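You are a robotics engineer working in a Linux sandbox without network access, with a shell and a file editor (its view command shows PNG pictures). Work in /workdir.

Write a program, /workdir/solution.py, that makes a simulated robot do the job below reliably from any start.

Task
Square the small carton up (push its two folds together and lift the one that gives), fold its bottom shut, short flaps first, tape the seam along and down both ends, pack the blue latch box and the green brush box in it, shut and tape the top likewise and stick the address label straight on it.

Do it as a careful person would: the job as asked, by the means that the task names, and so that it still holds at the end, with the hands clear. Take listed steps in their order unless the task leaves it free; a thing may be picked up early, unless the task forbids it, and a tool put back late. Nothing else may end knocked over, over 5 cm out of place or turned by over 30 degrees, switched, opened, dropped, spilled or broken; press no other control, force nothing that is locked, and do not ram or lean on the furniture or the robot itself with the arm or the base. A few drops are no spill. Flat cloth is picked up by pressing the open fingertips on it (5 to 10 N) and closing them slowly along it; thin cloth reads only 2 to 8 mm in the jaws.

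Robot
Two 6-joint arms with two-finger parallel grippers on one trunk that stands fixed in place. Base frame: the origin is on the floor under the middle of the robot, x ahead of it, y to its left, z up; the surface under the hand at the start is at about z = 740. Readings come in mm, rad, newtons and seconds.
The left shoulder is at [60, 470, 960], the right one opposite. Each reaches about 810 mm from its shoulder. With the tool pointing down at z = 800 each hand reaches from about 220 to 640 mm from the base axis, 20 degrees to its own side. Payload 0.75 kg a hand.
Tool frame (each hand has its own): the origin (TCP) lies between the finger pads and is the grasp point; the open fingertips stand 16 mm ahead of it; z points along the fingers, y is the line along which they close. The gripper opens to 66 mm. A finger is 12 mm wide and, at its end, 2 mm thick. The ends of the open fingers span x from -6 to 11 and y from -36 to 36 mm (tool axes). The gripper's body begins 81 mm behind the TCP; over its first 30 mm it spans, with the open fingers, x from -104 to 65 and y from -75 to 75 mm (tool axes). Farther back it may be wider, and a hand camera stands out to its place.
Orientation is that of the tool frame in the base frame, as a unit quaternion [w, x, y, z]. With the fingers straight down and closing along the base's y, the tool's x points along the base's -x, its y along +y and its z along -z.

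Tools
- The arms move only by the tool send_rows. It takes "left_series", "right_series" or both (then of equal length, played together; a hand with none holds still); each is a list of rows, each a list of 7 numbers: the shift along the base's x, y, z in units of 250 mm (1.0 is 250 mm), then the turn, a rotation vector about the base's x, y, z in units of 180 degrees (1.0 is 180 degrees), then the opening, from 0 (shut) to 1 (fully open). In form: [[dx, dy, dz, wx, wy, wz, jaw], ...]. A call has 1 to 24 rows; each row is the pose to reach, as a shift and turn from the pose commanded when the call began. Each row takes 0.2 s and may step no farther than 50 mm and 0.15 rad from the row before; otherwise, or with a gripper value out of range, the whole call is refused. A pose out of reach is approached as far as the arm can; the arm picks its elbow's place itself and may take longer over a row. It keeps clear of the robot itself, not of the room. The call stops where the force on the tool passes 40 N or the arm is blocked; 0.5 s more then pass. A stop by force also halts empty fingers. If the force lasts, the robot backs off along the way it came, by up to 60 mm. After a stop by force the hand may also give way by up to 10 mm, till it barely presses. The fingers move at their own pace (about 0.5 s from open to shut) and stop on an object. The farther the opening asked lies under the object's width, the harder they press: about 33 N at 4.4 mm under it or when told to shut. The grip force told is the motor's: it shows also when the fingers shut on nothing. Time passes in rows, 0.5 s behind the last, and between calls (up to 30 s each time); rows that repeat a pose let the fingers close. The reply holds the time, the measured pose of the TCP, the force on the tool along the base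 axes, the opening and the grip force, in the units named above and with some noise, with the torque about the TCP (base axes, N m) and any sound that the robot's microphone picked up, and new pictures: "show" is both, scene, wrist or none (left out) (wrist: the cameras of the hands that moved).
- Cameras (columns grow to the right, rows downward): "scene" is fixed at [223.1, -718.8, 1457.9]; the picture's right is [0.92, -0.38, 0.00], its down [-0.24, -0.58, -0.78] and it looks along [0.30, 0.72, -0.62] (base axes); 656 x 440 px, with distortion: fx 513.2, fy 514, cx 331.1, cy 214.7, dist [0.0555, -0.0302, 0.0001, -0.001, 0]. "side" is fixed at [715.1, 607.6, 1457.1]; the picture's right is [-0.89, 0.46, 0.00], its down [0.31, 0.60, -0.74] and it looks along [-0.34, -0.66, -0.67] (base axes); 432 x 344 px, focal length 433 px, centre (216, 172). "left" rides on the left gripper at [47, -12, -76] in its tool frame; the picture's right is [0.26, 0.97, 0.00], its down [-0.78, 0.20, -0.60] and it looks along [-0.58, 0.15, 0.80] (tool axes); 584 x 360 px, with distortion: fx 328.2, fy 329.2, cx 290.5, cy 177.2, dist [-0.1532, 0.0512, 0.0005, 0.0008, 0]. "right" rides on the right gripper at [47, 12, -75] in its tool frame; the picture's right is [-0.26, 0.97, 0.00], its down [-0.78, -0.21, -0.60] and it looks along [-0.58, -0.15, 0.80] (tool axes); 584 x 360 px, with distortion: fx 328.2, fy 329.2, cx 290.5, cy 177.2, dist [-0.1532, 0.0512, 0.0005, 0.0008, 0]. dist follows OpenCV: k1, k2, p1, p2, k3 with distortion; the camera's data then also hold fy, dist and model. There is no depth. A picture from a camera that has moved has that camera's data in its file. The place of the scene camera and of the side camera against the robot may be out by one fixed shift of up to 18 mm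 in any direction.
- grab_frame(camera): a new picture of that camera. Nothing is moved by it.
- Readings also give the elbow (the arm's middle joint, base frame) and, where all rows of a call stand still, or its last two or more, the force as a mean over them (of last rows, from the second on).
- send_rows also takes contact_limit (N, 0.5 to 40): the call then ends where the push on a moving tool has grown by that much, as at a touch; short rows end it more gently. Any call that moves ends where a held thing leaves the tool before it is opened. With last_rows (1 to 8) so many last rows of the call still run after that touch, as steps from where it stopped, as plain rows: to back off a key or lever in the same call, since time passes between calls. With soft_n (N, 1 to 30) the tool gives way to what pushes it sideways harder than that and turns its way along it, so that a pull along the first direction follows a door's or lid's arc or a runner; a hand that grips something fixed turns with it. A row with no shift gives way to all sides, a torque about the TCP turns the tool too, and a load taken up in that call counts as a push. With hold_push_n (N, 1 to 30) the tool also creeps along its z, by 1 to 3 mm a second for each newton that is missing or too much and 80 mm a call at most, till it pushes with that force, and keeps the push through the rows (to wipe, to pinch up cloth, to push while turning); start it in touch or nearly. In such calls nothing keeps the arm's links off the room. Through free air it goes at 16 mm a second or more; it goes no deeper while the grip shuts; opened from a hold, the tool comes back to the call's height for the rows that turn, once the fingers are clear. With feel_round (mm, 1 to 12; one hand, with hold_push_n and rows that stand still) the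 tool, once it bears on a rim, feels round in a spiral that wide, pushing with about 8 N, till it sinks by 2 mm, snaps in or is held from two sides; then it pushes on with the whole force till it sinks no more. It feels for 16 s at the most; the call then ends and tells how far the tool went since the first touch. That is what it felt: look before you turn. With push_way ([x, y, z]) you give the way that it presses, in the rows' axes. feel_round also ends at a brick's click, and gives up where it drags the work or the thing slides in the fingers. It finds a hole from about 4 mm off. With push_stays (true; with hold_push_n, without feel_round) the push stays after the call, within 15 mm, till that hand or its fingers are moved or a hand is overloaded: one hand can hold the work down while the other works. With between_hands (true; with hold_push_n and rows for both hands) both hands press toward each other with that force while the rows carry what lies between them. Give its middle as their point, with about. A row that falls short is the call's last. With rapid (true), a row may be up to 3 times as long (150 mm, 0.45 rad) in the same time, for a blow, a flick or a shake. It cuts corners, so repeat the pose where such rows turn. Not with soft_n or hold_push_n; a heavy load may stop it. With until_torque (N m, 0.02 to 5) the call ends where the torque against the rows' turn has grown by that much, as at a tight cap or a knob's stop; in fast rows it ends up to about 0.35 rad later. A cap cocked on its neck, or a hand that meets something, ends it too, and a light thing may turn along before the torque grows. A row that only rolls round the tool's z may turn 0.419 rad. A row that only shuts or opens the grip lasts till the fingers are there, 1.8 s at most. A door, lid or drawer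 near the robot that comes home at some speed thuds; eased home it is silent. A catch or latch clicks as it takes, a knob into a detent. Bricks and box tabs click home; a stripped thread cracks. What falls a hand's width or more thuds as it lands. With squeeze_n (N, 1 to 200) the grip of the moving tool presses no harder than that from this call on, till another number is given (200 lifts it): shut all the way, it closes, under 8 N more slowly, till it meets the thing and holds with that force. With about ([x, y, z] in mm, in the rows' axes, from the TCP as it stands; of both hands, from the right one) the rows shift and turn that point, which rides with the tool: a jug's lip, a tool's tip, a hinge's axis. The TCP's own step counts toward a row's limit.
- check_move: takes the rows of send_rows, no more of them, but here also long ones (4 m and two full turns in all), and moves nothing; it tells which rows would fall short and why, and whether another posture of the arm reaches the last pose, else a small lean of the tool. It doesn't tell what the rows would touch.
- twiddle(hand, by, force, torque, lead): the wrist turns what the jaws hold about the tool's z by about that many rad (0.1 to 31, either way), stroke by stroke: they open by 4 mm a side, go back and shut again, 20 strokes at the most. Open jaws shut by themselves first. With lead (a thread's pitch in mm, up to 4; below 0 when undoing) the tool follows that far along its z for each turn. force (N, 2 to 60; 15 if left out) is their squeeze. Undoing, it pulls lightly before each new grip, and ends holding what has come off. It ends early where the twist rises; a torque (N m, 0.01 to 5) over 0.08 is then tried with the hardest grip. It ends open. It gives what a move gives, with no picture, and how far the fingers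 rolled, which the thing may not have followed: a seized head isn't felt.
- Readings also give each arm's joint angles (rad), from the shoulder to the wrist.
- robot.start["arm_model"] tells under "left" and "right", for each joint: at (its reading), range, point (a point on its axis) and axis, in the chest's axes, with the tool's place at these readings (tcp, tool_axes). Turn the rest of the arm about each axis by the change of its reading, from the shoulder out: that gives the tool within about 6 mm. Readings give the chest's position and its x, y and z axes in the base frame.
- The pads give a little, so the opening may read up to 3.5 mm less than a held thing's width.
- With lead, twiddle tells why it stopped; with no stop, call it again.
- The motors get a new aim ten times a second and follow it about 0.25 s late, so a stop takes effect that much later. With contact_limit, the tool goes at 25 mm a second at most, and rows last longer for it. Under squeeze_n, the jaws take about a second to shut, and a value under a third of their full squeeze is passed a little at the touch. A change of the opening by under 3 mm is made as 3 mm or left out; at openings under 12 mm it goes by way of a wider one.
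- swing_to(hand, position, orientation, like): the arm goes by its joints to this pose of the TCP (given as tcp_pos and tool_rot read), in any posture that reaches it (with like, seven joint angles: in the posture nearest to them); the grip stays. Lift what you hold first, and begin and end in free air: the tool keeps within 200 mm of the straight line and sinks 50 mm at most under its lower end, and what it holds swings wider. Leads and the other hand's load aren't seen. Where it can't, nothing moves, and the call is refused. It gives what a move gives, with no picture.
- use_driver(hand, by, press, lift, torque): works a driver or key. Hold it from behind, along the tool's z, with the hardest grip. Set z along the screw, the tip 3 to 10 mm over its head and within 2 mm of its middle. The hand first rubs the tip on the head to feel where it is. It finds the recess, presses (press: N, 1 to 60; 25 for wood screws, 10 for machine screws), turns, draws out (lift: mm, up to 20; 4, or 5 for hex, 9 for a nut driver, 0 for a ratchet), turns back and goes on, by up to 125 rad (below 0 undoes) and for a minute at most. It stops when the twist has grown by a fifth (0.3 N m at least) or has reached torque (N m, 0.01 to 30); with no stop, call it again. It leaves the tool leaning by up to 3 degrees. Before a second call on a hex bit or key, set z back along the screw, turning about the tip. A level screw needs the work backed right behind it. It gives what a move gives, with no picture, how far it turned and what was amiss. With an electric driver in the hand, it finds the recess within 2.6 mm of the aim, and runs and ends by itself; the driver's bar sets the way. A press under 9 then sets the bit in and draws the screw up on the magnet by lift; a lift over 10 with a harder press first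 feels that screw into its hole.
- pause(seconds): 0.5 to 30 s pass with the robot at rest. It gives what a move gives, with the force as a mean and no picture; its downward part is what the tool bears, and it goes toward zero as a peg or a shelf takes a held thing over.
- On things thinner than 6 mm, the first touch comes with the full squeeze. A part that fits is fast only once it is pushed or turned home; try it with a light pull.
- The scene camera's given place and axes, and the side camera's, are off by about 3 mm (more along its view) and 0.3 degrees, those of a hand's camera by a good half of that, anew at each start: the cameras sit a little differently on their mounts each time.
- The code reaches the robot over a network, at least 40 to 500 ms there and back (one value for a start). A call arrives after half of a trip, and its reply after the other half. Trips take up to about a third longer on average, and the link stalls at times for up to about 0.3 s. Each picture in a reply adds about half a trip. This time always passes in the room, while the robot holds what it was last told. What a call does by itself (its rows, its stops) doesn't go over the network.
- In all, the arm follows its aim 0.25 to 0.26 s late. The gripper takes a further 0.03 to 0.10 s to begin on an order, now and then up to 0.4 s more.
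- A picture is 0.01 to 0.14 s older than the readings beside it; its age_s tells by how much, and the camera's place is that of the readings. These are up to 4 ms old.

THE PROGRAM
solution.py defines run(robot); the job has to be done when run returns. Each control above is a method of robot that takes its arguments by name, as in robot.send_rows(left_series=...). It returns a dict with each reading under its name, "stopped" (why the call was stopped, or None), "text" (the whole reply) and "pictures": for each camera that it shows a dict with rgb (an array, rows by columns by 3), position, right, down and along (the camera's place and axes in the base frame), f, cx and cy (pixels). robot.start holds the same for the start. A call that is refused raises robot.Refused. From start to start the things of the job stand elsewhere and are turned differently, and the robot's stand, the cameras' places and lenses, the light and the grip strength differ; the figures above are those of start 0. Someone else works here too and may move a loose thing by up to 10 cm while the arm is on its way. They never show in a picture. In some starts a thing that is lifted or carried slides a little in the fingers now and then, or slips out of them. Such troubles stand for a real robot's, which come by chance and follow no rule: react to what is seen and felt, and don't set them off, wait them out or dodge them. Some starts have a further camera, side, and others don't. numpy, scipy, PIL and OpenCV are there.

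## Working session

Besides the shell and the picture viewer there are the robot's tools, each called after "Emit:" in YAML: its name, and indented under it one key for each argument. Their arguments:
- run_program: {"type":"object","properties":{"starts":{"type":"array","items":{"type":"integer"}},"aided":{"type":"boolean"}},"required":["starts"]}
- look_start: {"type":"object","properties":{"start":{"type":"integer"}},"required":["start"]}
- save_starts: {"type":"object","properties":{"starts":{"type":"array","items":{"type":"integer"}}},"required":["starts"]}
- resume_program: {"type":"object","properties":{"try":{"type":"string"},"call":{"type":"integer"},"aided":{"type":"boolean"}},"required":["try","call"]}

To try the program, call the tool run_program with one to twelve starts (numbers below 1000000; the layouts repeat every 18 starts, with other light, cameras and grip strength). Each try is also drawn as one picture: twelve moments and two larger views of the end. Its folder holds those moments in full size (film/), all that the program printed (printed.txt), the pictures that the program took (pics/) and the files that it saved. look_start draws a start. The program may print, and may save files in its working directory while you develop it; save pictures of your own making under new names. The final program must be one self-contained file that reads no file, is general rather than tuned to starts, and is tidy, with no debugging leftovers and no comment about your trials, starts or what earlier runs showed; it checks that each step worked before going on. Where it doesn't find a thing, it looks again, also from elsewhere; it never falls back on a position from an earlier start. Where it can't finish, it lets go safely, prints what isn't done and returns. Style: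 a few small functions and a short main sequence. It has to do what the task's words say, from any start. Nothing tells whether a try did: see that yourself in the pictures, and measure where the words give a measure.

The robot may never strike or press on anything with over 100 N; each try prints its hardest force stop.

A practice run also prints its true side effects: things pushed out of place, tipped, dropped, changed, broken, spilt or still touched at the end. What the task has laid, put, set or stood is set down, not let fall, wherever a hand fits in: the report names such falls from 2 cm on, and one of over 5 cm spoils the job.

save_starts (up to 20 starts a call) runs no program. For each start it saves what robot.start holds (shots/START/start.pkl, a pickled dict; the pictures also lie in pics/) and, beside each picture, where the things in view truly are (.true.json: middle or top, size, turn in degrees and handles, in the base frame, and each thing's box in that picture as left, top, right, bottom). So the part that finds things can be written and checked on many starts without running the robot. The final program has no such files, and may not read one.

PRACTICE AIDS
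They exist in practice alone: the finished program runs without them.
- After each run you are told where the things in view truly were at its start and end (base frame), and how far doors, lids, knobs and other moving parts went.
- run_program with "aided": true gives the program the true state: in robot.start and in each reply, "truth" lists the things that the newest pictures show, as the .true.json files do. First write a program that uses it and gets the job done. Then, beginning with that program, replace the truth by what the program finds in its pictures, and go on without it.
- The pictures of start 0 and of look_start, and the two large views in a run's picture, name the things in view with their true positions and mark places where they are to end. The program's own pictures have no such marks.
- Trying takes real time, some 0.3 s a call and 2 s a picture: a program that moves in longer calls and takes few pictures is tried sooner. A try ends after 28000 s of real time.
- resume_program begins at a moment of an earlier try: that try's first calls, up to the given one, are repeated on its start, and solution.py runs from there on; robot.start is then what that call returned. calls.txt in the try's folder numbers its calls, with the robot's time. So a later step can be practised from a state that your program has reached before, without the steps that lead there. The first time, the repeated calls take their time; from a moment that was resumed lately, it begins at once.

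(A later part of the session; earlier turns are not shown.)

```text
truly, at the start (base frame, mm): small carton middle [287.0, 16.0, 742.0], turned -87.0 degrees; blue latch box middle [537.0, 101.0, 760.0], turned -81.0 degrees; small carton inside top [242.0, 14.0, 818.0], turned -87.0 degrees; green brush box middle [317.0, 254.0, 756.0], turned -62.0 degrees; address label middle [548.0, 232.0, 815.0], turned -72.0 degrees; small carton back wall middle [295.0, -134.0, 751.0], turned to 178.0 degrees (shut 90.0, open 0.0); small carton left wall middle [285.0, 51.0, 748.0], turned to 2.0 degrees (shut 90.0, open 0.0); small carton back bottom flap middle [207.0, -139.0, 751.0], turned to 0.0 degrees (shut 90.0, open 0.0); small carton back top flap middle [384.0, -129.0, 751.0], turned to 0.0 degrees (shut 90.0, open 0.0); small carton front bottom flap middle [198.0, 11.0, 742.0], turned to 0.0 degrees (shut 90.0, open 0.0); small carton left bottom flap middle [200.0, 46.0, 748.0], turned to 0.0 degrees (shut 90.0, open 0.0); small carton front top flap middle [375.0, 21.0, 742.0], turned to 0.0 degrees (shut 90.0, open 0.0); small carton left top flap middle [370.0, 56.0, 748.0], turned to 0.0 degrees (shut 90.0, open 0.0); label feeder middle [573.0, 240.0, 777.0], turned -72.0 degrees
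truly, at the end (base frame, mm): small carton middle [341.0, -154.0, 793.0], turned 134.0 degrees; blue latch box middle [422.0, -75.0, 767.0], turned -139.0 degrees; green brush box middle [370.0, -118.0, 763.0], turned 43.0 degrees; address label middle [420.0, -75.0, 845.0], turned -136.0 degrees; yellow tape gun middle [430.0, -471.0, 769.0], turned 34.0 degrees; small carton front top flap middle [369.0, -127.0, 843.0], turned to 90.1 degrees (shut 90.0, open 0.0); small carton left top flap middle [445.0, -152.0, 835.0], turned to 96.8 degrees (shut 90.0, open 0.0); small carton left wall middle [472.0, -178.0, 792.0], turned to 87.5 degrees (shut 90.0, open 0.0); small carton back top flap middle [420.0, -69.0, 843.0], turned to 90.4 degrees (shut 90.0, open 0.0); small carton front bottom flap middle [369.0, -127.0, 742.0], turned to 89.9 degrees (shut 90.0, open 0.0); small carton left bottom flap middle [444.0, -152.0, 746.0], turned to 89.7 degrees (shut 90.0, open 0.0); small carton right top flap middle [344.0, -44.0, 836.0], turned to 94.7 degrees (shut 90.0, open 0.0); label feeder middle [573.0, 240.0, 777.0], turned -72.0 degrees; small carton right wall middle [316.0, -18.0, 792.0], turned to 87.5 degrees (shut 90.0, open 0.0); small carton back wall middle [447.0, -42.0, 792.0], turned to 92.5 degrees (shut 90.0, open 0.0); small carton back bottom flap middle [420.0, -69.0, 742.0], turned to 89.9 degrees (shut 90.0, open 0.0)
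truly, parts that move: small carton back wall turns from 90 (shut) to 0 (open) degrees: 178 at the start, 45 to 178 on the way, 92.5 at the end; small carton left wall turns from 90 (shut) to 0 (open) degrees: 2 at the start, 2 to 135 on the way, 87.5 at the end; small carton back bottom flap turns from 90 (shut) to 0 (open) degrees: 0 at the start, -68.7 to 90.4 on the way, 89.9 at the end; small carton back top flap turns from 90 (shut) to 0 (open) degrees: 0 at the start, -67.1 to 90.4 on the way, 90.4 at the end; small carton front bottom flap turns from 90 (shut) to 0 (open) degrees: 0 at the start, -67.8 to 90.5 on the way, 89.9 at the end; small carton left bottom flap turns from 90 (shut) to 0 (open) degrees: 0 at the start, 0 to 164.7 on the way, 89.7 at the end; small carton front top flap turns from 90 (shut) to 0 (open) degrees: 0 at the start, -68.8 to 90.5 on the way, 90.1 at the end; small carton left top flap turns from 90 (shut) to 0 (open) degrees: 0 at the start, 0 to 166.3 on the way, 96.8 at the end
The carton is packed, taped and labelled.

start 163: the program ran to its end; ended at 1496 s after 552 calls; force stops 0; side effects: none; picture: runs/063_start163/film.png
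truly, at the start (base frame, mm): small carton middle [438.0, -84.0, 742.0], turned -119.0 degrees; blue latch box middle [360.0, 152.0, 760.0], turned 55.0 degrees; small carton inside top [399.0, -62.0, 818.0], turned -119.0 degrees; green brush box middle [539.0, 93.0, 756.0], turned 82.0 degrees; address label middle [484.0, 229.0, 815.0], turned -72.0 degrees; label feeder middle [509.0, 237.0, 777.0], turned -72.0 degrees; small carton front bottom flap middle [361.0, -41.0, 742.0], turned to 0.0 degrees (shut 90.0, open 0.0); small carton back bottom flap middle [288.0, -172.0, 751.0], turned to 0.0 degrees (shut 90.0, open 0.0); small carton left bottom flap middle [381.0, -12.0, 748.0], turned to 0.0 degrees (shut 90.0, open 0.0); small carton back wall middle [366.0, -215.0, 751.0], turned to 178.0 degrees (shut 90.0, open 0.0); small carton left wall middle [455.0, -53.0, 748.0], turned to 2.0 degrees (shut 90.0, open 0.0); small carton right bottom flap middle [275.0, -205.0, 744.0], turned to -0.0 degrees (shut 90.0, open 0.0); small carton right wall middle [349.0, -246.0, 744.0], turned to 2.0 degrees (shut 90.0, open 0.0); small carton front top flap middle [516.0, -127.0, 742.0], turned to 0.0 degrees (shut 90.0, open 0.0); small carton left top flap middle [530.0, -94.0, 748.0], turned to 0.0 degrees (shut 90.0, open 0.0); small carton back top flap middle [444.0, -258.0, 751.0], turned to 0.0 degrees (shut 90.0, open 0.0)
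truly, at the end (base frame, mm): small carton middle [345.0, -151.0, 793.0], turned 133.0 degrees; blue latch box middle [421.0, -71.0, 767.0], turned 40.0 degrees; small carton inside top [401.0, -99.0, 748.0], turned 133.0 degrees; green brush box middle [371.0, -119.0, 763.0], turned 40.0 degrees; address label middle [429.0, -75.0, 845.0], turned -136.0 degrees; small carton front top flap middle [373.0, -125.0, 843.0], turned to 90.1 degrees (shut 90.0, open 0.0); small carton left top flap middle [448.0, -152.0, 836.0], turned to 94.7 degrees (shut 90.0, open 0.0); label feeder middle [509.0, 237.0, 777.0], turned -72.0 degrees; small carton left wall middle [475.0, -179.0, 793.0], turned to 87.5 degrees (shut 90.0, open 0.0); yellow tape gun middle [468.0, -520.0, 769.0], turned -6.0 degrees; small carton back top flap middle [426.0, -69.0, 843.0], turned to 90.4 degrees (shut 90.0, open 0.0); small carton front bottom flap middle [373.0, -126.0, 742.0], turned to 89.9 degrees (shut 90.0, open 0.0); small carton left bottom flap middle [448.0, -152.0, 746.0], turned to 89.7 degrees (shut 90.0, open 0.0); small carton right top flap middle [351.0, -42.0, 836.0], turned to 95.6 degrees (shut 90.0, open 0.0); small carton right wall middle [324.0, -15.0, 793.0], turned to 87.5 degrees (shut 90.0, open 0.0); small carton back wall middle [454.0, -43.0, 792.0], turned to 92.5 degrees (shut 90.0, open 0.0)
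truly, parts that move: small carton front bottom flap turns from 90 (shut) to 0 (open) degrees: 0 at the start, -67.6 to 90.5 on the way, 89.9 at the end; small carton back bottom flap turns from 90 (shut) to 0 (open) degrees: 0 at the start, -68.4 to 90.4 on the way, 89.9 at the end; small carton left bottom flap turns from 90 (shut) to 0 (open) degrees: 0 at the start, 0 to 165.1 on the way, 89.7 at the end; small carton back wall turns from 90 (shut) to 0 (open) degrees: 178 at the start, 45 to 178 on the way, 92.5 at the end; small carton left wall turns from 90 (shut) to 0 (open) degrees: 2 at the start, 2 to 135 on the way, 87.5 at the end; small carton right bottom flap turns from 90 (shut) to 0 (open) degrees: -0 at the start, -4.6 to 160.8 on the way, 89.7 at the end; small carton right wall turns from 90 (shut) to 0 (open) degrees: 2 at the start, 2 to 135 on the way, 87.5 at the end; small carton front top flap turns from 90 (shut) to 0 (open) degrees: 0 at the start, -68.9 to 90.4 on the way, 90.1 at the end
The carton is packed, taped and labelled.

start 164: the program ran to its end; ended at 1558 s after 581 calls; force stops 0; side effects: none; picture: runs/063_start164/film.png
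truly, at the start (base frame, mm): small carton middle [437.0, -281.0, 742.0], turned -90.0 degrees; blue latch box middle [279.0, -82.0, 760.0], turned -36.0 degrees; small carton inside top [393.0, -281.0, 818.0], turned -90.0 degrees; green brush box middle [351.0, 115.0, 756.0], turned 119.0 degrees; address label middle [537.0, -43.0, 815.0], turned -59.0 degrees; small carton front bottom flap middle [349.0, -281.0, 742.0], turned to 0.0 degrees (shut 90.0, open 0.0); small carton left bottom flap middle [352.0, -246.0, 748.0], turned to 0.0 degrees (shut 90.0, open 0.0); small carton left wall middle [437.0, -246.0, 748.0], turned to 2.0 degrees (shut 90.0, open 0.0); small carton back bottom flap middle [349.0, -431.0, 751.0], turned to 0.0 degrees (shut 90.0, open 0.0); small carton back wall middle [438.0, -431.0, 751.0], turned to 178.0 degrees (shut 90.0, open 0.0); small carton right bottom flap middle [353.0, -466.0, 744.0], turned to -0.0 degrees (shut 90.0, open 0.0); small carton left top flap middle [522.0, -245.0, 748.0], turned to 0.0 degrees (shut 90.0, open 0.0); small carton front top flap middle [526.0, -280.0, 742.0], turned to 0.0 degrees (shut 90.0, open 0.0); small carton right wall middle [438.0, -466.0, 744.0], turned to 2.0 degrees (shut 90.0, open 0.0); small carton back top flap middle [527.0, -430.0, 751.0], turned to 0.0 degrees (shut 90.0, open 0.0); small carton right top flap middle [523.0, -465.0, 744.0], turned to -0.0 degrees (shut 90.0, open 0.0)
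truly, at the end (base frame, mm): small carton middle [282.0, 11.0, 792.0], turned 142.0 degrees; blue latch box middle [348.0, 102.0, 767.0], turned 49.0 degrees; small carton inside top [329.0, 71.0, 748.0], turned 142.0 degrees; green brush box middle [302.0, 48.0, 763.0], turned -129.0 degrees; address label middle [304.0, 50.0, 845.0], turned 52.0 degrees; small carton right top flap middle [270.0, 120.0, 838.0], turned to 91.7 degrees (shut 90.0, open 0.0); small carton back top flap middle [348.0, 106.0, 843.0], turned to 90.0 degrees (shut 90.0, open 0.0); small carton right wall middle [239.0, 142.0, 792.0], turned to 87.5 degrees (shut 90.0, open 0.0); small carton back wall middle [372.0, 136.0, 792.0], turned to 92.5 degrees (shut 90.0, open 0.0); small carton front top flap middle [306.0, 41.0, 843.0], turned to 90.4 degrees (shut 90.0, open 0.0); small carton back bottom flap middle [348.0, 105.0, 742.0], turned to 90.0 degrees (shut 90.0, open 0.0); small carton left top flap middle [384.0, 27.0, 836.0], turned to 94.5 degrees (shut 90.0, open 0.0); small carton front bottom flap middle [306.0, 41.0, 742.0], turned to 90.0 degrees (shut 90.0, open 0.0); small carton left wall middle [415.0, 4.0, 792.0], turned to 87.5 degrees (shut 90.0, open 0.0); small carton left bottom flap middle [384.0, 27.0, 745.0], turned to 89.7 degrees (shut 90.0, open 0.0)
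truly, parts that move: small carton front bottom flap turns from 90 (shut) to 0 (open) degrees: 0 at the start, -66.8 to 90.4 on the way, 90 at the end; small carton left bottom flap turns from 90 (shut) to 0 (open) degrees: 0 at the start, 0 to 164 on the way, 89.7 at the end; small carton left wall turns from 90 (shut) to 0 (open) degrees: 2 at the start, 2 to 135 on the way, 87.5 at the end; small carton back bottom flap turns from 90 (shut) to 0 (open) degrees: 0 at the start, -68.3 to 90.4 on the way, 90 at the end; small carton back wall turns from 90 (shut) to 0 (open) degrees: 178 at the start, 45 to 178 on the way, 92.5 at the end; small carton right bottom flap turns from 90 (shut) to 0 (open) degrees: -0 at the start, -4.9 to 159.1 on the way, 89.7 at the end; small carton left top flap turns from 90 (shut) to 0 (open) degrees: 0 at the start, 0 to 163.2 on the way, 94.5 at the end; small carton front top flap turns from 90 (shut) to 0 (open) degrees: 0 at the start, -67.6 to 90.4 on the way, 90.4 at the end
Trying to make room: the green box is not in the fingers.
The carton is packed, taped and labelled.

start 165: the program ran to its end; ended at 1464 s after 519 calls; force stops 0; side effects: none; picture: runs/063_start165/film.png
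truly, at the start (base frame, mm): small carton middle [392.0, -154.0, 742.0], turned -72.0 degrees; blue latch box middle [308.0, 186.0, 760.0], turned 28.0 degrees; small carton inside top [350.0, -168.0, 818.0], turned -72.0 degrees; green brush box middle [290.0, 360.0, 756.0], turned -15.0 degrees; address label middle [469.0, 243.0, 815.0], turned -83.0 degrees; small carton left wall middle [381.0, -121.0, 748.0], turned to 2.0 degrees (shut 90.0, open 0.0); small carton left top flap middle [462.0, -94.0, 748.0], turned to 0.0 degrees (shut 90.0, open 0.0); small carton left bottom flap middle [301.0, -148.0, 748.0], turned to 0.0 degrees (shut 90.0, open 0.0); small carton front top flap middle [477.0, -126.0, 742.0], turned to 0.0 degrees (shut 90.0, open 0.0); small carton front bottom flap middle [308.0, -182.0, 742.0], turned to 0.0 degrees (shut 90.0, open 0.0); small carton back wall middle [440.0, -296.0, 751.0], turned to 178.0 degrees (shut 90.0, open 0.0); small carton back top flap middle [524.0, -268.0, 751.0], turned to 0.0 degrees (shut 90.0, open 0.0); small carton back bottom flap middle [355.0, -324.0, 751.0], turned to 0.0 degrees (shut 90.0, open 0.0); carton leaflet middle [703.0, -119.0, 873.0], turned -95.0 degrees; label feeder middle [495.0, 246.0, 777.0], turned -83.0 degrees; yellow tape gun middle [464.0, -497.0, 769.0], turned 3.0 degrees
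truly, at the end (base frame, mm): small carton middle [313.0, -156.0, 793.0], turned 135.0 degrees; small carton inside top [367.0, -102.0, 748.0], turned 135.0 degrees; green brush box middle [338.0, -122.0, 763.0], turned 44.0 degrees; address label middle [391.0, -75.0, 846.0], turned -135.0 degrees; small carton front top flap middle [340.0, -129.0, 843.0], turned to 90.1 degrees (shut 90.0, open 0.0); small carton left top flap middle [417.0, -153.0, 836.0], turned to 94.4 degrees (shut 90.0, open 0.0); small carton left wall middle [444.0, -180.0, 792.0], turned to 87.9 degrees (shut 90.0, open 0.0); label feeder middle [495.0, 246.0, 777.0], turned -83.0 degrees; yellow tape gun middle [468.0, -496.0, 769.0], turned 4.0 degrees; small carton back top flap middle [391.0, -71.0, 843.0], turned to 90.4 degrees (shut 90.0, open 0.0); small carton left bottom flap middle [417.0, -153.0, 746.0], turned to 89.7 degrees (shut 90.0, open 0.0); small carton front bottom flap middle [340.0, -129.0, 742.0], turned to 89.9 degrees (shut 90.0, open 0.0); small carton right top flap middle [315.0, -47.0, 836.0], turned to 94.6 degrees (shut 90.0, open 0.0); small carton back wall middle [418.0, -44.0, 792.0], turned to 92.1 degrees (shut 90.0, open 0.0); small carton back bottom flap middle [391.0, -71.0, 742.0], turned to 89.9 degrees (shut 90.0, open 0.0); small carton right wall middle [287.0, -21.0, 792.0], turned to 87.9 degrees (shut 90.0, open 0.0)
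truly, parts that move: small carton left wall turns from 90 (shut) to 0 (open) degrees: 2 at the start, 2 to 135 on the way, 87.9 at the end; small carton left top flap turns from 90 (shut) to 0 (open) degrees: 0 at the start, 0 to 163.6 on the way, 94.4 at the end; small carton left bottom flap turns from 90 (shut) to 0 (open) degrees: 0 at the start, 0 to 165.9 on the way, 89.7 at the end; small carton front top flap turns from 90 (shut) to 0 (open) degrees: 0 at the start, -68.9 to 90.5 on the way, 90.1 at the end; small carton front bottom flap turns from 90 (shut) to 0 (open) degrees: 0 at the start, -66.4 to 90.5 on the way, 89.9 at the end; small carton back wall turns from 90 (shut) to 0 (open) degrees: 178 at the start, 45 to 178 on the way, 92.1 at the end; small carton back top flap turns from 90 (shut) to 0 (open) degrees: 0 at the start, -67.3 to 90.5 on the way, 90.4 at the end; small carton back bottom flap turns from 90 (shut) to 0 (open) degrees: 0 at the start, -67.9 to 90.4 on the way, 89.9 at the end
The carton is packed, taped and labelled.
```

```bash
cd /workdir; S=142,143,144,145,146,147,160,161,162,163,164,165; python3 tmp/tapes.py 063 $S 8; cp tmp/a.png tmp/b.png; python3 tmp/lab.py 063 $S; grep -v "send_rows$\|grab_frame$" runs/063_start145/calls.txt | head; cat runs/063_start145/printed.txt
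```

```text
142 [(300, 302, -0.58, -0.69), (527, 529, -0.57, -0.68)]
143 [(305, 308, -0.59, -0.63), (525, 527, -0.56, -0.71)]
144 [(321, 323, -0.59, -0.69), (576, 578, -0.54, -0.68)]
145 [(347, 349, -0.57, -0.69), (578, 580, -0.57, -0.73)]
146 [(329, 332, -0.59, -0.69), (577, 579, -0.59, -0.59)]
147 [(323, 325, -0.6, -0.72), (540, 542, -0.55, -0.66)]
160 [(294, 296, -0.58, -0.69), (515, 517, -0.57, -0.78)]
161 [(313, 316, -0.59, -0.64), (526, 528, -0.57, -0.75)]
162 [(323, 325, -0.59, -0.69), (541, 543, -0.55, -0.74)]
163 [(339, 341, -0.55, -0.69), (559, 561, -0.56, -0.74)]
164 [(353, 355, -0.58, -0.63), (582, 584, -0.59, -0.59)]
165 [(315, 317, -0.61, -0.72), (527, 529, -0.55, -0.78)]
148 398.6 s pause
181 484.2 s pause
202 531.9 s pause
211 551.3 s pause
225 585.9 s pause
261 681.9 s pause
343 910.6 s pause
410 1064.0 s pause
419 1083.5 s pause
433 1117.3 s pause
The carton is packed, taped and labelled.
```

View /workdir/tmp/b.png

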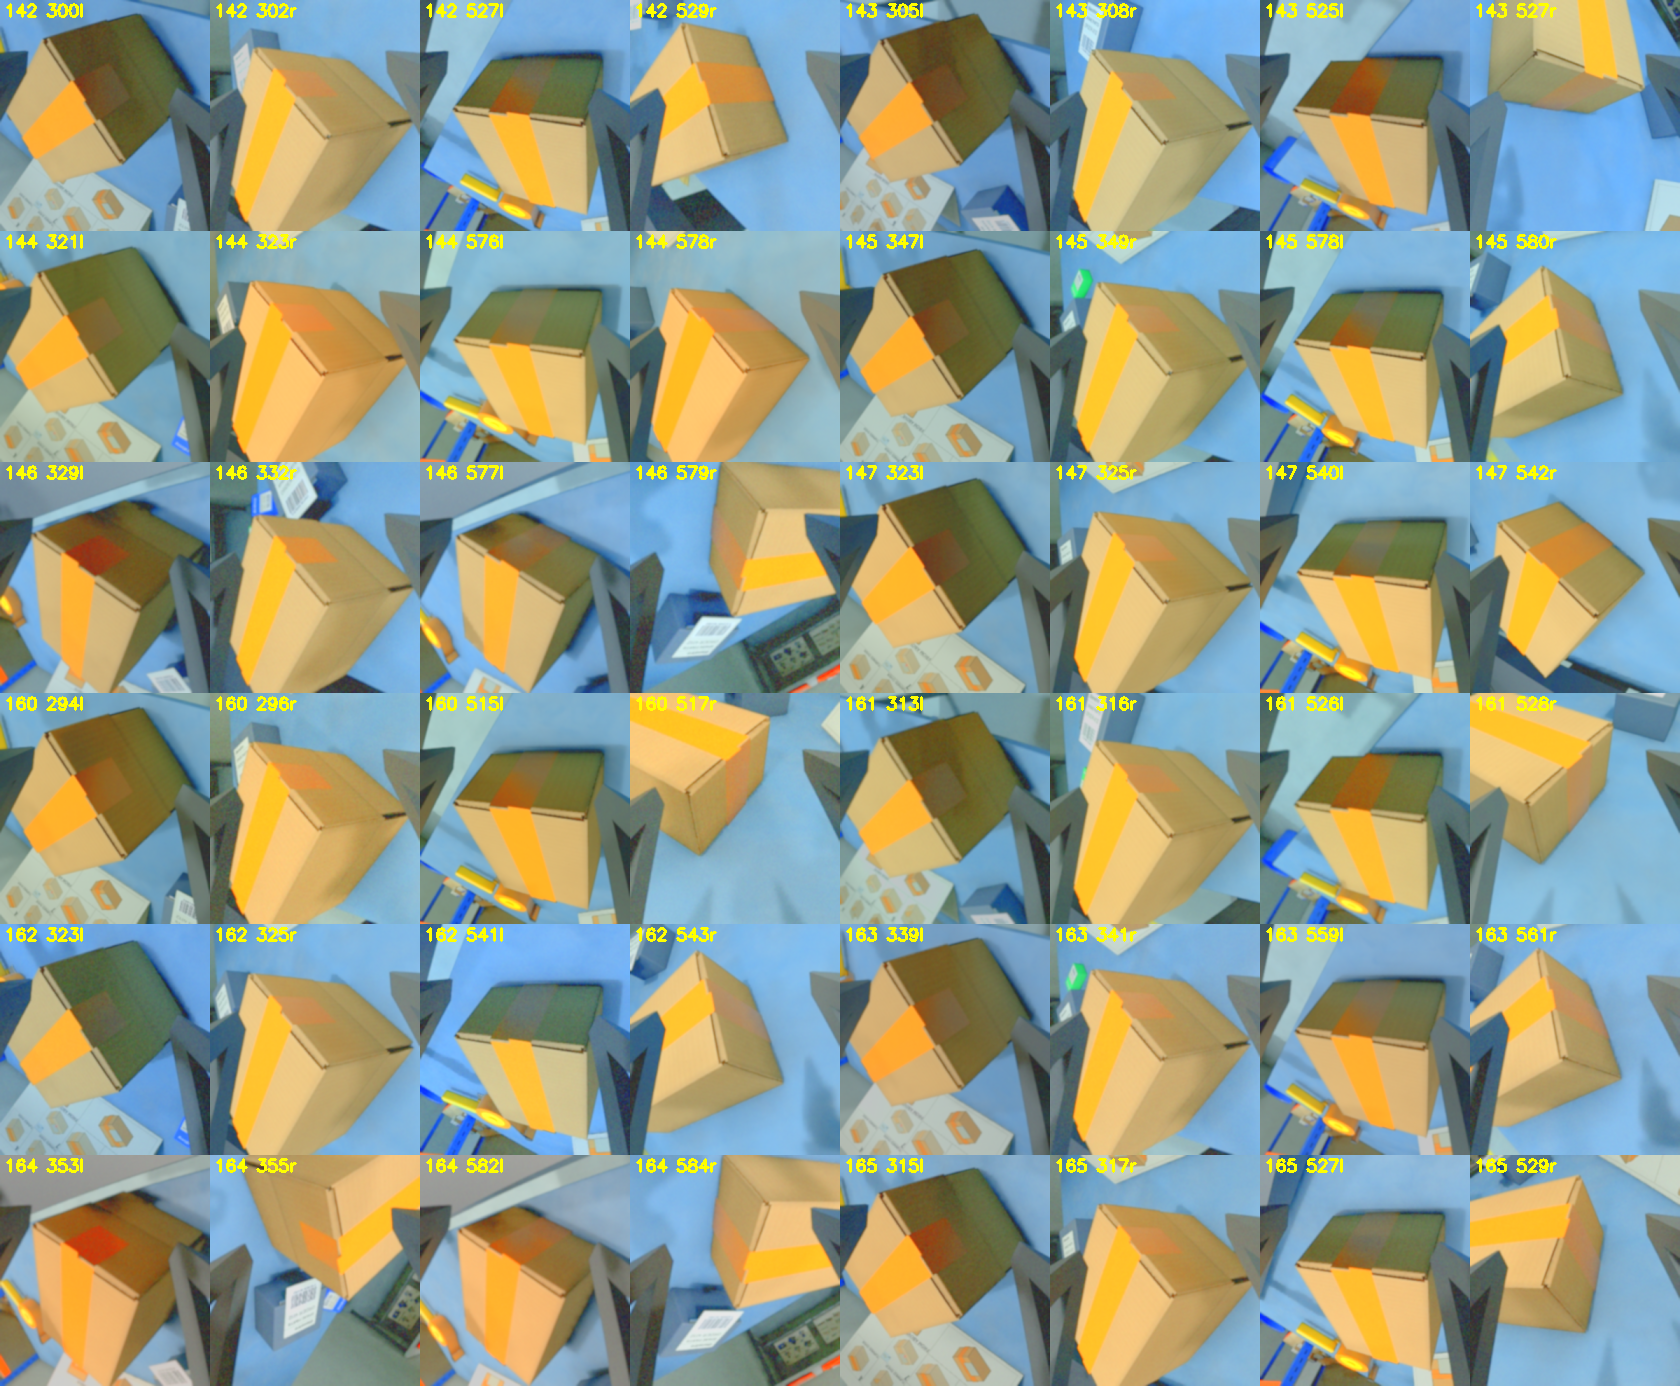

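View /workdir/tmp/a.png

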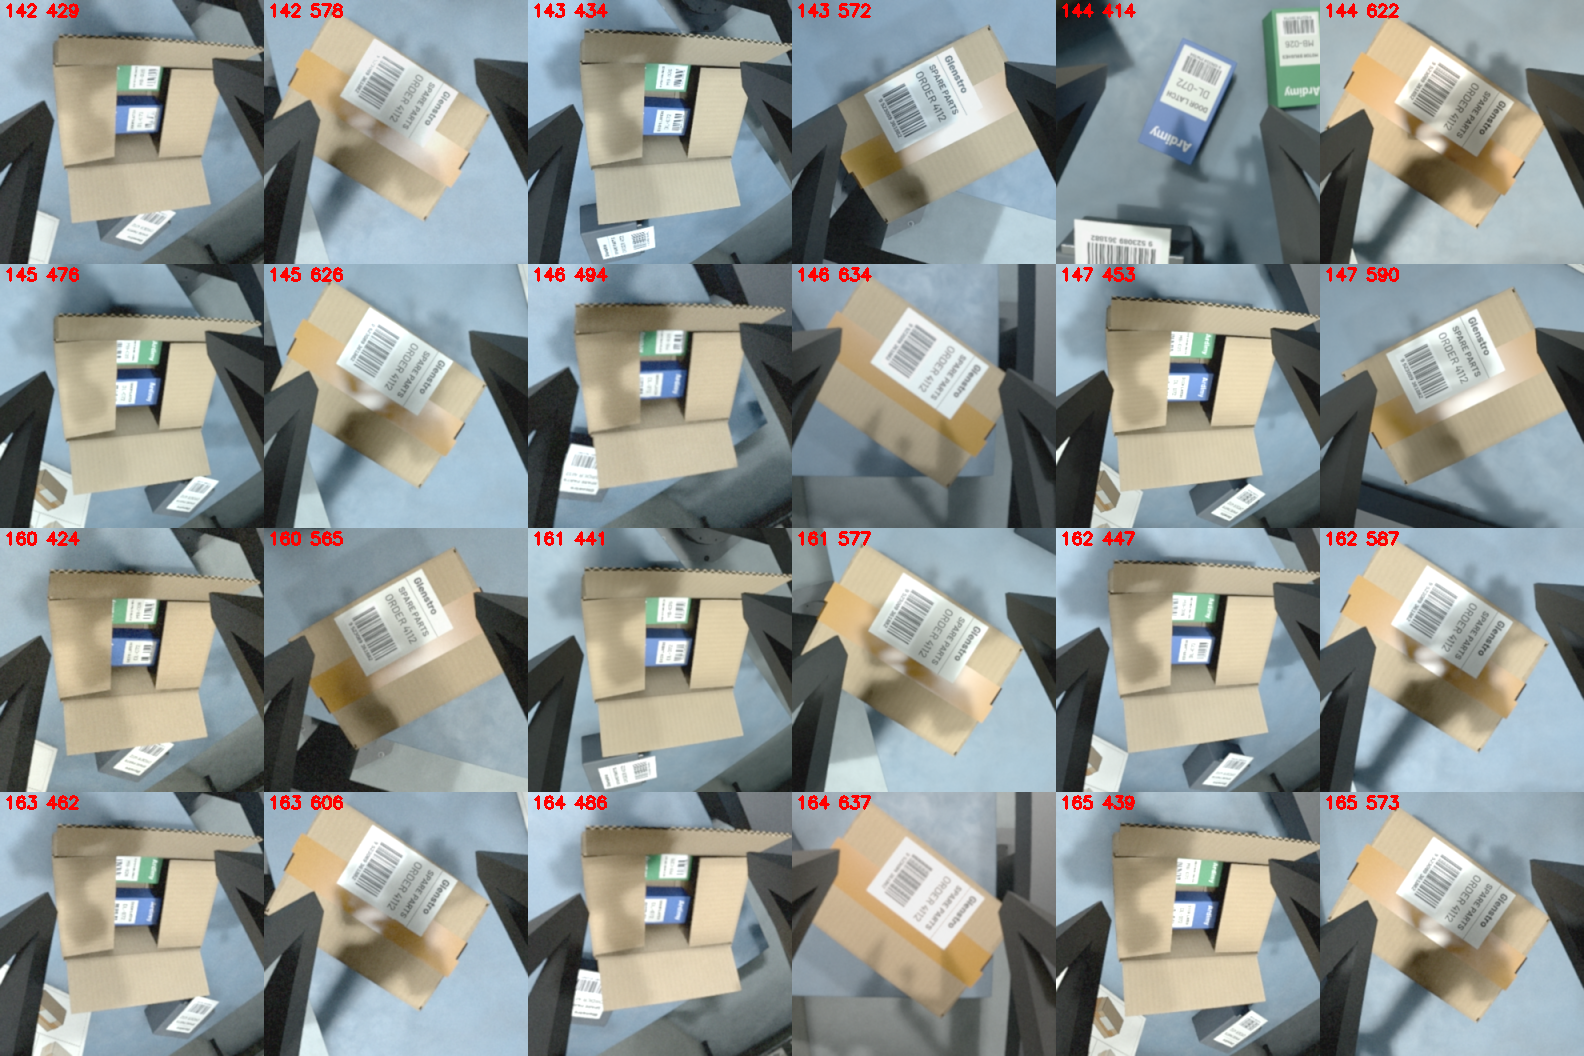

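```bash
cd /workdir; grep -v "^[0-9]* [0-9.]* s \(send_rows\|grab_frame\|pause\)$" runs/063_start145/calls.txt | head; ls runs/063_start145/pics | grep png | tr '\n' ' '; echo; ls runs/063_start163/pics | grep png | tr '\n' ' '; echo; for s in 062_start135 062_start136 062_start138 063_start144 063_start146 063_start164; do echo $s; ls runs/$s/pics | grep png | sed 's/.png//; s/_left/l/; s/_right/r/' | tr '\n' ' '; echo; done
```

```text
000_left.png 000_right.png 000_scene.png 000_side.png 005_right.png 008_right.png 015_left.png 017_left.png 020_left.png 025_left.png 029_left.png 032_left.png 035_left.png 041_left.png 045_left.png 048_left.png 055_right.png 058_right.png 062_right.png 064_right.png 067_right.png 071_right.png 073_right.png 080_left.png 102_left.png 122_right.png 133_right.png 143_right.png 154_right.png 186_left.png 187_right.png 204_left.png 205_right.png 224_left.png 225_right.png 255_left.png 256_right.png 269_left.png 270_right.png 275_right.png 291_left.png 344_left.png 345_right.png 347_left.png 349_right.png 367_left.png 368_right.png 378_left.png 379_right.png 397_left.png 398_right.png 402_left.png 423_left.png 428_left.png 447_left.png 475_left.png 476_right.png 489_left.png 490_right.png 497_right.png 500_right.png 504_right.png 519_left.png 575_left.png 576_right.png 578_left.png 580_right.png 588_left.png 626_right.png 
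000_left.png 000_right.png 000_scene.png 000_side.png 005_right.png 008_right.png 015_left.png 017_left.png 020_left.png 024_left.png 028_left.png 031_left.png 033_left.png 038_left.png 040_left.png 043_left.png 048_right.png 051_right.png 055_right.png 059_right.png 062_right.png 066_right.png 071_right.png 077_left.png 097_left.png 118_right.png 129_right.png 139_right.png 150_right.png 180_left.png 181_right.png 199_left.png 200_right.png 219_left.png 220_right.png 249_left.png 250_right.png 263_left.png 264_right.png 270_right.png 284_left.png 336_left.png 337_right.png 339_left.png 341_right.png 359_left.png 360_right.png 370_left.png 371_right.png 388_left.png 389_right.png 394_left.png 412_left.png 416_left.png 433_left.png 461_left.png 462_right.png 475_left.png 476_right.png 482_right.png 485_right.png 488_right.png 504_left.png 556_left.png 557_right.png 559_left.png 561_right.png 565_left.png 606_right.png 
062_start135
000l 000r 000_scene 000_side 005r 008r 015l 017l 020l 024l 027l 030l 033l 038l 041l 043l 049r 052r 055r 058r 063r 066r 070r 080l 100l 121r 131r 161l 162r 180l 181r 199l 200r 231l 232r 246l 247r 254r 270l 324l 325r 327l 329r 349l 350r 359l 360r 378l 379r 384l 401l 404l 407l 426l 432l 450l 479l 480r 494l 495r 502r 505r 510r 526l 579l 580r 582l 584r 592l 634r 636r 
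062_start136
000l 000r 000_scene 000_side 005r 008r 015l 017l 020l 024l 027l 030l 033l 038l 042l 045l 050r 053r 055r 059r 066r 069r 073r 079l 103l 122r 133r 166l 167r 186l 187r 205l 206r 236l 237r 250l 251r 258r 273l 329l 330r 332l 335r 338r 340r 342r 345r 348r 350r 367r 369r 371r 373r 376r 378r 380r 418l 419r 428l 429r 447l 448r 453l 474l 480l 499l 529l 530r 543l 544r 550r 566l 615l 616r 618l 620r 624l 668r 
062_start138
000l 000r 000_scene 000_side 005r 008r 015l 017l 020l 025l 027l 030l 034l 038l 044l 047l 054r 056r 060r 064r 067r 069r 075r 086l 105l 125r 136r 146r 182l 183r 198l 199r 218l 219r 250l 251r 263l 264r 271r 285l 335l 336r 338l 340r 359l 360r 370l 371r 388l 389r 394l 398l 403l 420l 425l 443l 470l 471r 484l 485r 489r 503l 557l 558r 560l 563r 571l 572r 578l 618r 620r 625r 627r 629r 632r 634r 637r 640r 657r 659r 661r 664r 666r 668r 671r 
063_start144
000l 000r 000_scene 000_side 005r 008r 015l 017l 020l 024l 027l 031l 033l 040l 043l 046l 052r 054r 057r 059r 065r 067r 070r 077l 097l 115r 117r 128r 159l 160r 180l 182r 200l 201r 233l 234r 247l 248r 253r 269l 317l 318r 321l 323r 342l 343r 352l 353r 371l 372r 378l 392l 394l 396l 414l 417l 436l 439l 458l 486l 487r 501l 502r 508r 523l 573l 574r 576l 578r 583l 622r 
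063_start146
000l 000r 000_scene 000_side 005r 008r 015l 017l 020l 025l 030l 033l 038l 042l 045l 051l 056r 059r 063r 065r 069r 078r 081r 090l 107l 127r 138r 170l 171r 189l 190r 207l 208r 238l 239r 251l 252r 258r 272l 326l 327r 329l 332r 335r 337r 339r 341r 344r 346r 350r 385l 386r 395l 396r 413l 414r 420l 439l 445l 464l 493l 494r 506l 507r 513r 526l 574l 575r 577l 579r 588l 589r 594r 634l 
063_start164
000l 000r 000_scene 000_side 005r 008r 015l 017l 020l 025l 030l 033l 038l 042l 045l 051l 056r 059r 063r 065r 069r 078r 081r 090l 105l 111l 128l 133l 154r 165r 197l 198r 216l 217r 234l 235r 265l 266r 278l 279r 285r 299l 350l 351r 353l 355r 376l 377r 387l 388r 406l 407r 413l 434l 437l 456l 485l 486r 498l 499r 506r 509r 512r 526l 579l 580r 582l 584r 592l 593r 597r 637l 
```

View /workdir/runs/063_start145/film.png

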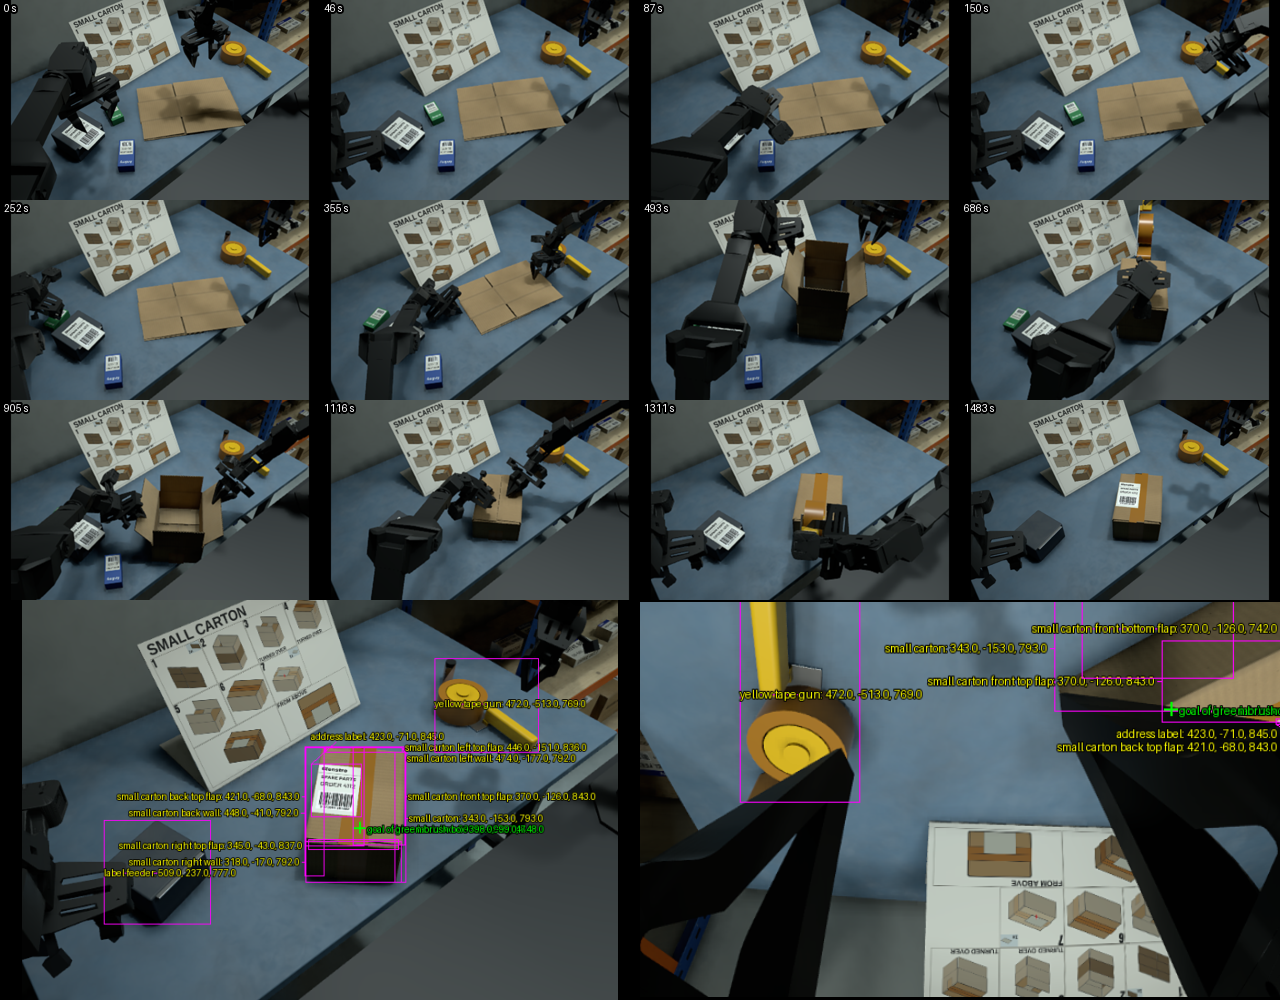

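```bash
cd /workdir; grep -n "stopped" solution.py; grep -n "    def move" -A48 solution.py; sed -n '/^def start_tape/,/^def tape_shows/p' solution.py; grep -h "STOP" runs/06[01]_start*/log.txt | sed 's/#[0-9]*//; s/[0-9]\+/N/g' | sort | uniq -c | sort -rn | head
```

```text
297:        return reply['stopped']
327:        """Runs the arms through lists of joint angles, one a row. False if the robot stopped them."""
340:            stopped = self.take(self.robot.send_rows(**{k: np.array(v).tolist() for k, v in series.items()}))
343:                if stopped:
346:                if a.holds and f'({a.hand} hand): the held thing left' in (stopped or ''):
348:            if stopped:
368:    def move(self, ways, speed=30, jaws=None, push=None):
369-        """Takes each hand straight from pose to pose of its list, both in step; speed is in mm a row."""
370-        ways = {h: [self.arm[h].goal] + (w if isinstance(w, list) else [w]) for h, w in ways.items()}
371-        joints = {h: [self.arm[h].aim] for h in ways}
372-        for i in range(1, min(map(len, ways.values()))):
373-            n = max(steps(w[i - 1], w[i], speed, min(0.12, speed / 120)) for w in ways.values())
374-            for h, w in ways.items():
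375-                for k in range(1, n + 1):
376-                    joints[h].append(np.clip(inverse(h, blend(w[i - 1], w[i], k / n), joints[h][-1]), LOW, HIGH))
377-        self.play({h: q[1:] for h, q in joints.items()}, jaws, push)
378-
379-    def shift(self, by, speed=20, jaws=None, push=None):
380-        self.move({h: moved(self.arm[h].goal, d) for h, d in by.items()}, speed, jaws, push)
381-
382-    def clearance(self, points, ignore=()):
383-        return min(thing.distance(points) for name, thing in self.things.items() if name not in ignore)
384-
385-    def room(self, hand, pose, gap=SPAN, ignore=()):
386-        """The least margin, in mm, of a hand at a pose: to its arm's limits, to the table and to the things."""
387-        points = hull(pose, gap)
388-        return min(ease(hand, pose), points[16:, 2].min() - TABLE + 10, self.clearance(points, ignore))
389-
390-    def route(self, hand, pose):
391-        """Joint angles from where the arm is to a pose, going over the things as low as is safe."""
392-        def points(q):
393-            p, R = forward(hand, q)
394-            return np.vstack([hull((p, R), SPAN), p + self.arm[hand].load @ R.T])
395-
396-        def lifted(q, level):
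397-            higher = moved(forward(hand, q), max(0, level - points(q)[:, 2].min()) * Z)
398-            return np.clip(inverse(hand, higher, q, REACH - 15), LOW + 0.05, HIGH - 0.05)
399-
400-        def margin(path):
401-            return min(min(self.clearance(p), p[:, 2].min() - TABLE) for p in map(points, path))
402-
403-        ends, paths = [self.arm[hand].aim, np.clip(inverse(hand, pose), LOW, HIGH)], []
404-        for level in (0, 850, 900, 950, 1000, 1040, 1080):
405-            stops = [ends[0], lifted(ends[0], level), lifted(ends[1], level), ends[1]]
406-            paths.append(paced(stops[:1] + stops, 0.06 if len(self.arm[hand].load) else 0.11))
407-            if margin(paths[-1]) > min(25, margin(ends) - 2):
408-                return paths[-1]
409-        return max(paths, key=margin)
410-
411-    def settle_strays(self, hands):
412-        """An arm that has stayed far from its aim goes on from where it is. Gives those arms."""
413-        strays = [arm for arm in map(self.arm.get, hands) if np.abs(arm.q + arm.offset - arm.aim).max() > 0.12]
414-        for arm in strays:
415-            arm.settle()
416-        return strays
def start_tape(b, carton, skew):
    """Rolls the tape up the right-hand wall, until it is heard to unwind twice, and draws it onto the seam.
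    The gun points at the wall as far as there is room, so that it can push hard."""
    wall, b.heard = end_of(carton, 'right', skew), ''
    pitch, _ = best((140, 130, 120, 110), lambda pitch: wall_margins(b, wall, pitch, b.grasp), 10)
    for force, down in ((6, 54), (7.5, 58), (9, 58)):
        roll(b, wall, [(-150, -down, pitch)], speed=15)
        b.trim('right')
        roll(b, wall, [(-124, -down, pitch)], force)
        b.wait(1)
        roll(b, wall, [(-124, -5, pitch)], force)
        if b.heard.count('rip') > 1:
            break
        roll(b, wall, [(-150, -8, pitch)])
    check(b.heard.count('rip') > 1, 'the tape does not stick')
    roll(b, wall, [(-124, -5, 110)], 3, speed=8)
    roll(b, carton, [(-122, 10, 105), (-114, 18, 100), (-103, 17, 98)], 2)
    roll(b, carton, [(-94, 12, 98)], 1, 8)
    roll(b, carton, [(-50, 12, 100)], 2, 8, 5)


def draw_tape(b, carton):
    """Draws the tape along the seam and feels its way over the edge; gives how far along and up that edge is."""
    roll(b, carton, [(30, 12, 92)], 0, 8, 10)
    roll(b, carton, [(75, 12, 50)], 0, 7, 10)
    _, top = roll(b, carton, [(100, 12, 31)], 0, 5, 6)
    along, level = 108, 12
    for _ in range(14):
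        drop = top - roll(b, carton, [(along, level, 31)], 0, 5)[1]
        if drop > 23:
            return along, top
        along += 5 if drop < 6 else 2 if drop < 12 else -2
        level -= 5 * (drop >= 6)
    raise Failed('the roller does not get over the edge')


def cut_tape(b, carton, along, top):
    """Rolls the tape down the left-hand wall, and tips the gun until its blade bears and the tape is heard to part."""
    b.heard = ''
    along, _ = roll(b, carton, [(along - 3, top - 24, 31)], -6)
    along, _ = roll(b, carton, [(along, top - 52, 31)], -6, 0, 5)
    for down in (43, 34, 49):
        roll(b, carton, [(along, top - down, 35)], -5, 0, 5)
        for pitch in (47, 54, 61, 68):
            roll(b, carton, [(along, top - down, pitch)], -4, 0, 6)
            if b.heard.endswith('snap'):
                roll(b, carton, [(along + 10, top - down - 4, pitch), (along + 35, top - down, pitch)], speed=5)
                return
    raise Failed('the tape is not cut')


def tape_shows(b, hand, carton):
     26    STOP row N (left hand): the held thing left the tool; the commanded pose is now the 
     14    STOP row N (right hand): the held thing left the tool; the commanded pose is now the
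```

```bash
cd /workdir; cat > tmp/pp.py <<'E'
import sys, glob, numpy as np, cv2
ims=[]
for a in sys.argv[2:]:
    r,s,ns=a.split(':')
    for n in ns.split(','):
        f=glob.glob(f'runs/{r}_start{s}/pics/{int(n):03d}_*.png')[0]
        im=cv2.imread(f).astype(float); im=np.uint8(np.clip((im/np.percentile(im,98))**.7*240,0,255)); im=cv2.resize(im,(380,234),interpolation=cv2.INTER_AREA)
        cv2.putText(im,f'{s} {n}',(4,16),0,.55,(0,0,255),2); ims.append(im)
C=int(sys.argv[1])
while len(ims)%C: ims.append(ims[0]*0)
cv2.imwrite('tmp/a.png',np.vstack([np.hstack(ims[i:i+C]) for i in range(0,len(ims),C)]))
E
python3 tmp/pp.py 4 062:135:384,401,404,407 062:136:338,345,350,380 062:138:620,629,640,661 063:146:335,341,346,350 063:144:378,392,396,414 063:164:90,105,111,128
```

```text
(no output)
```

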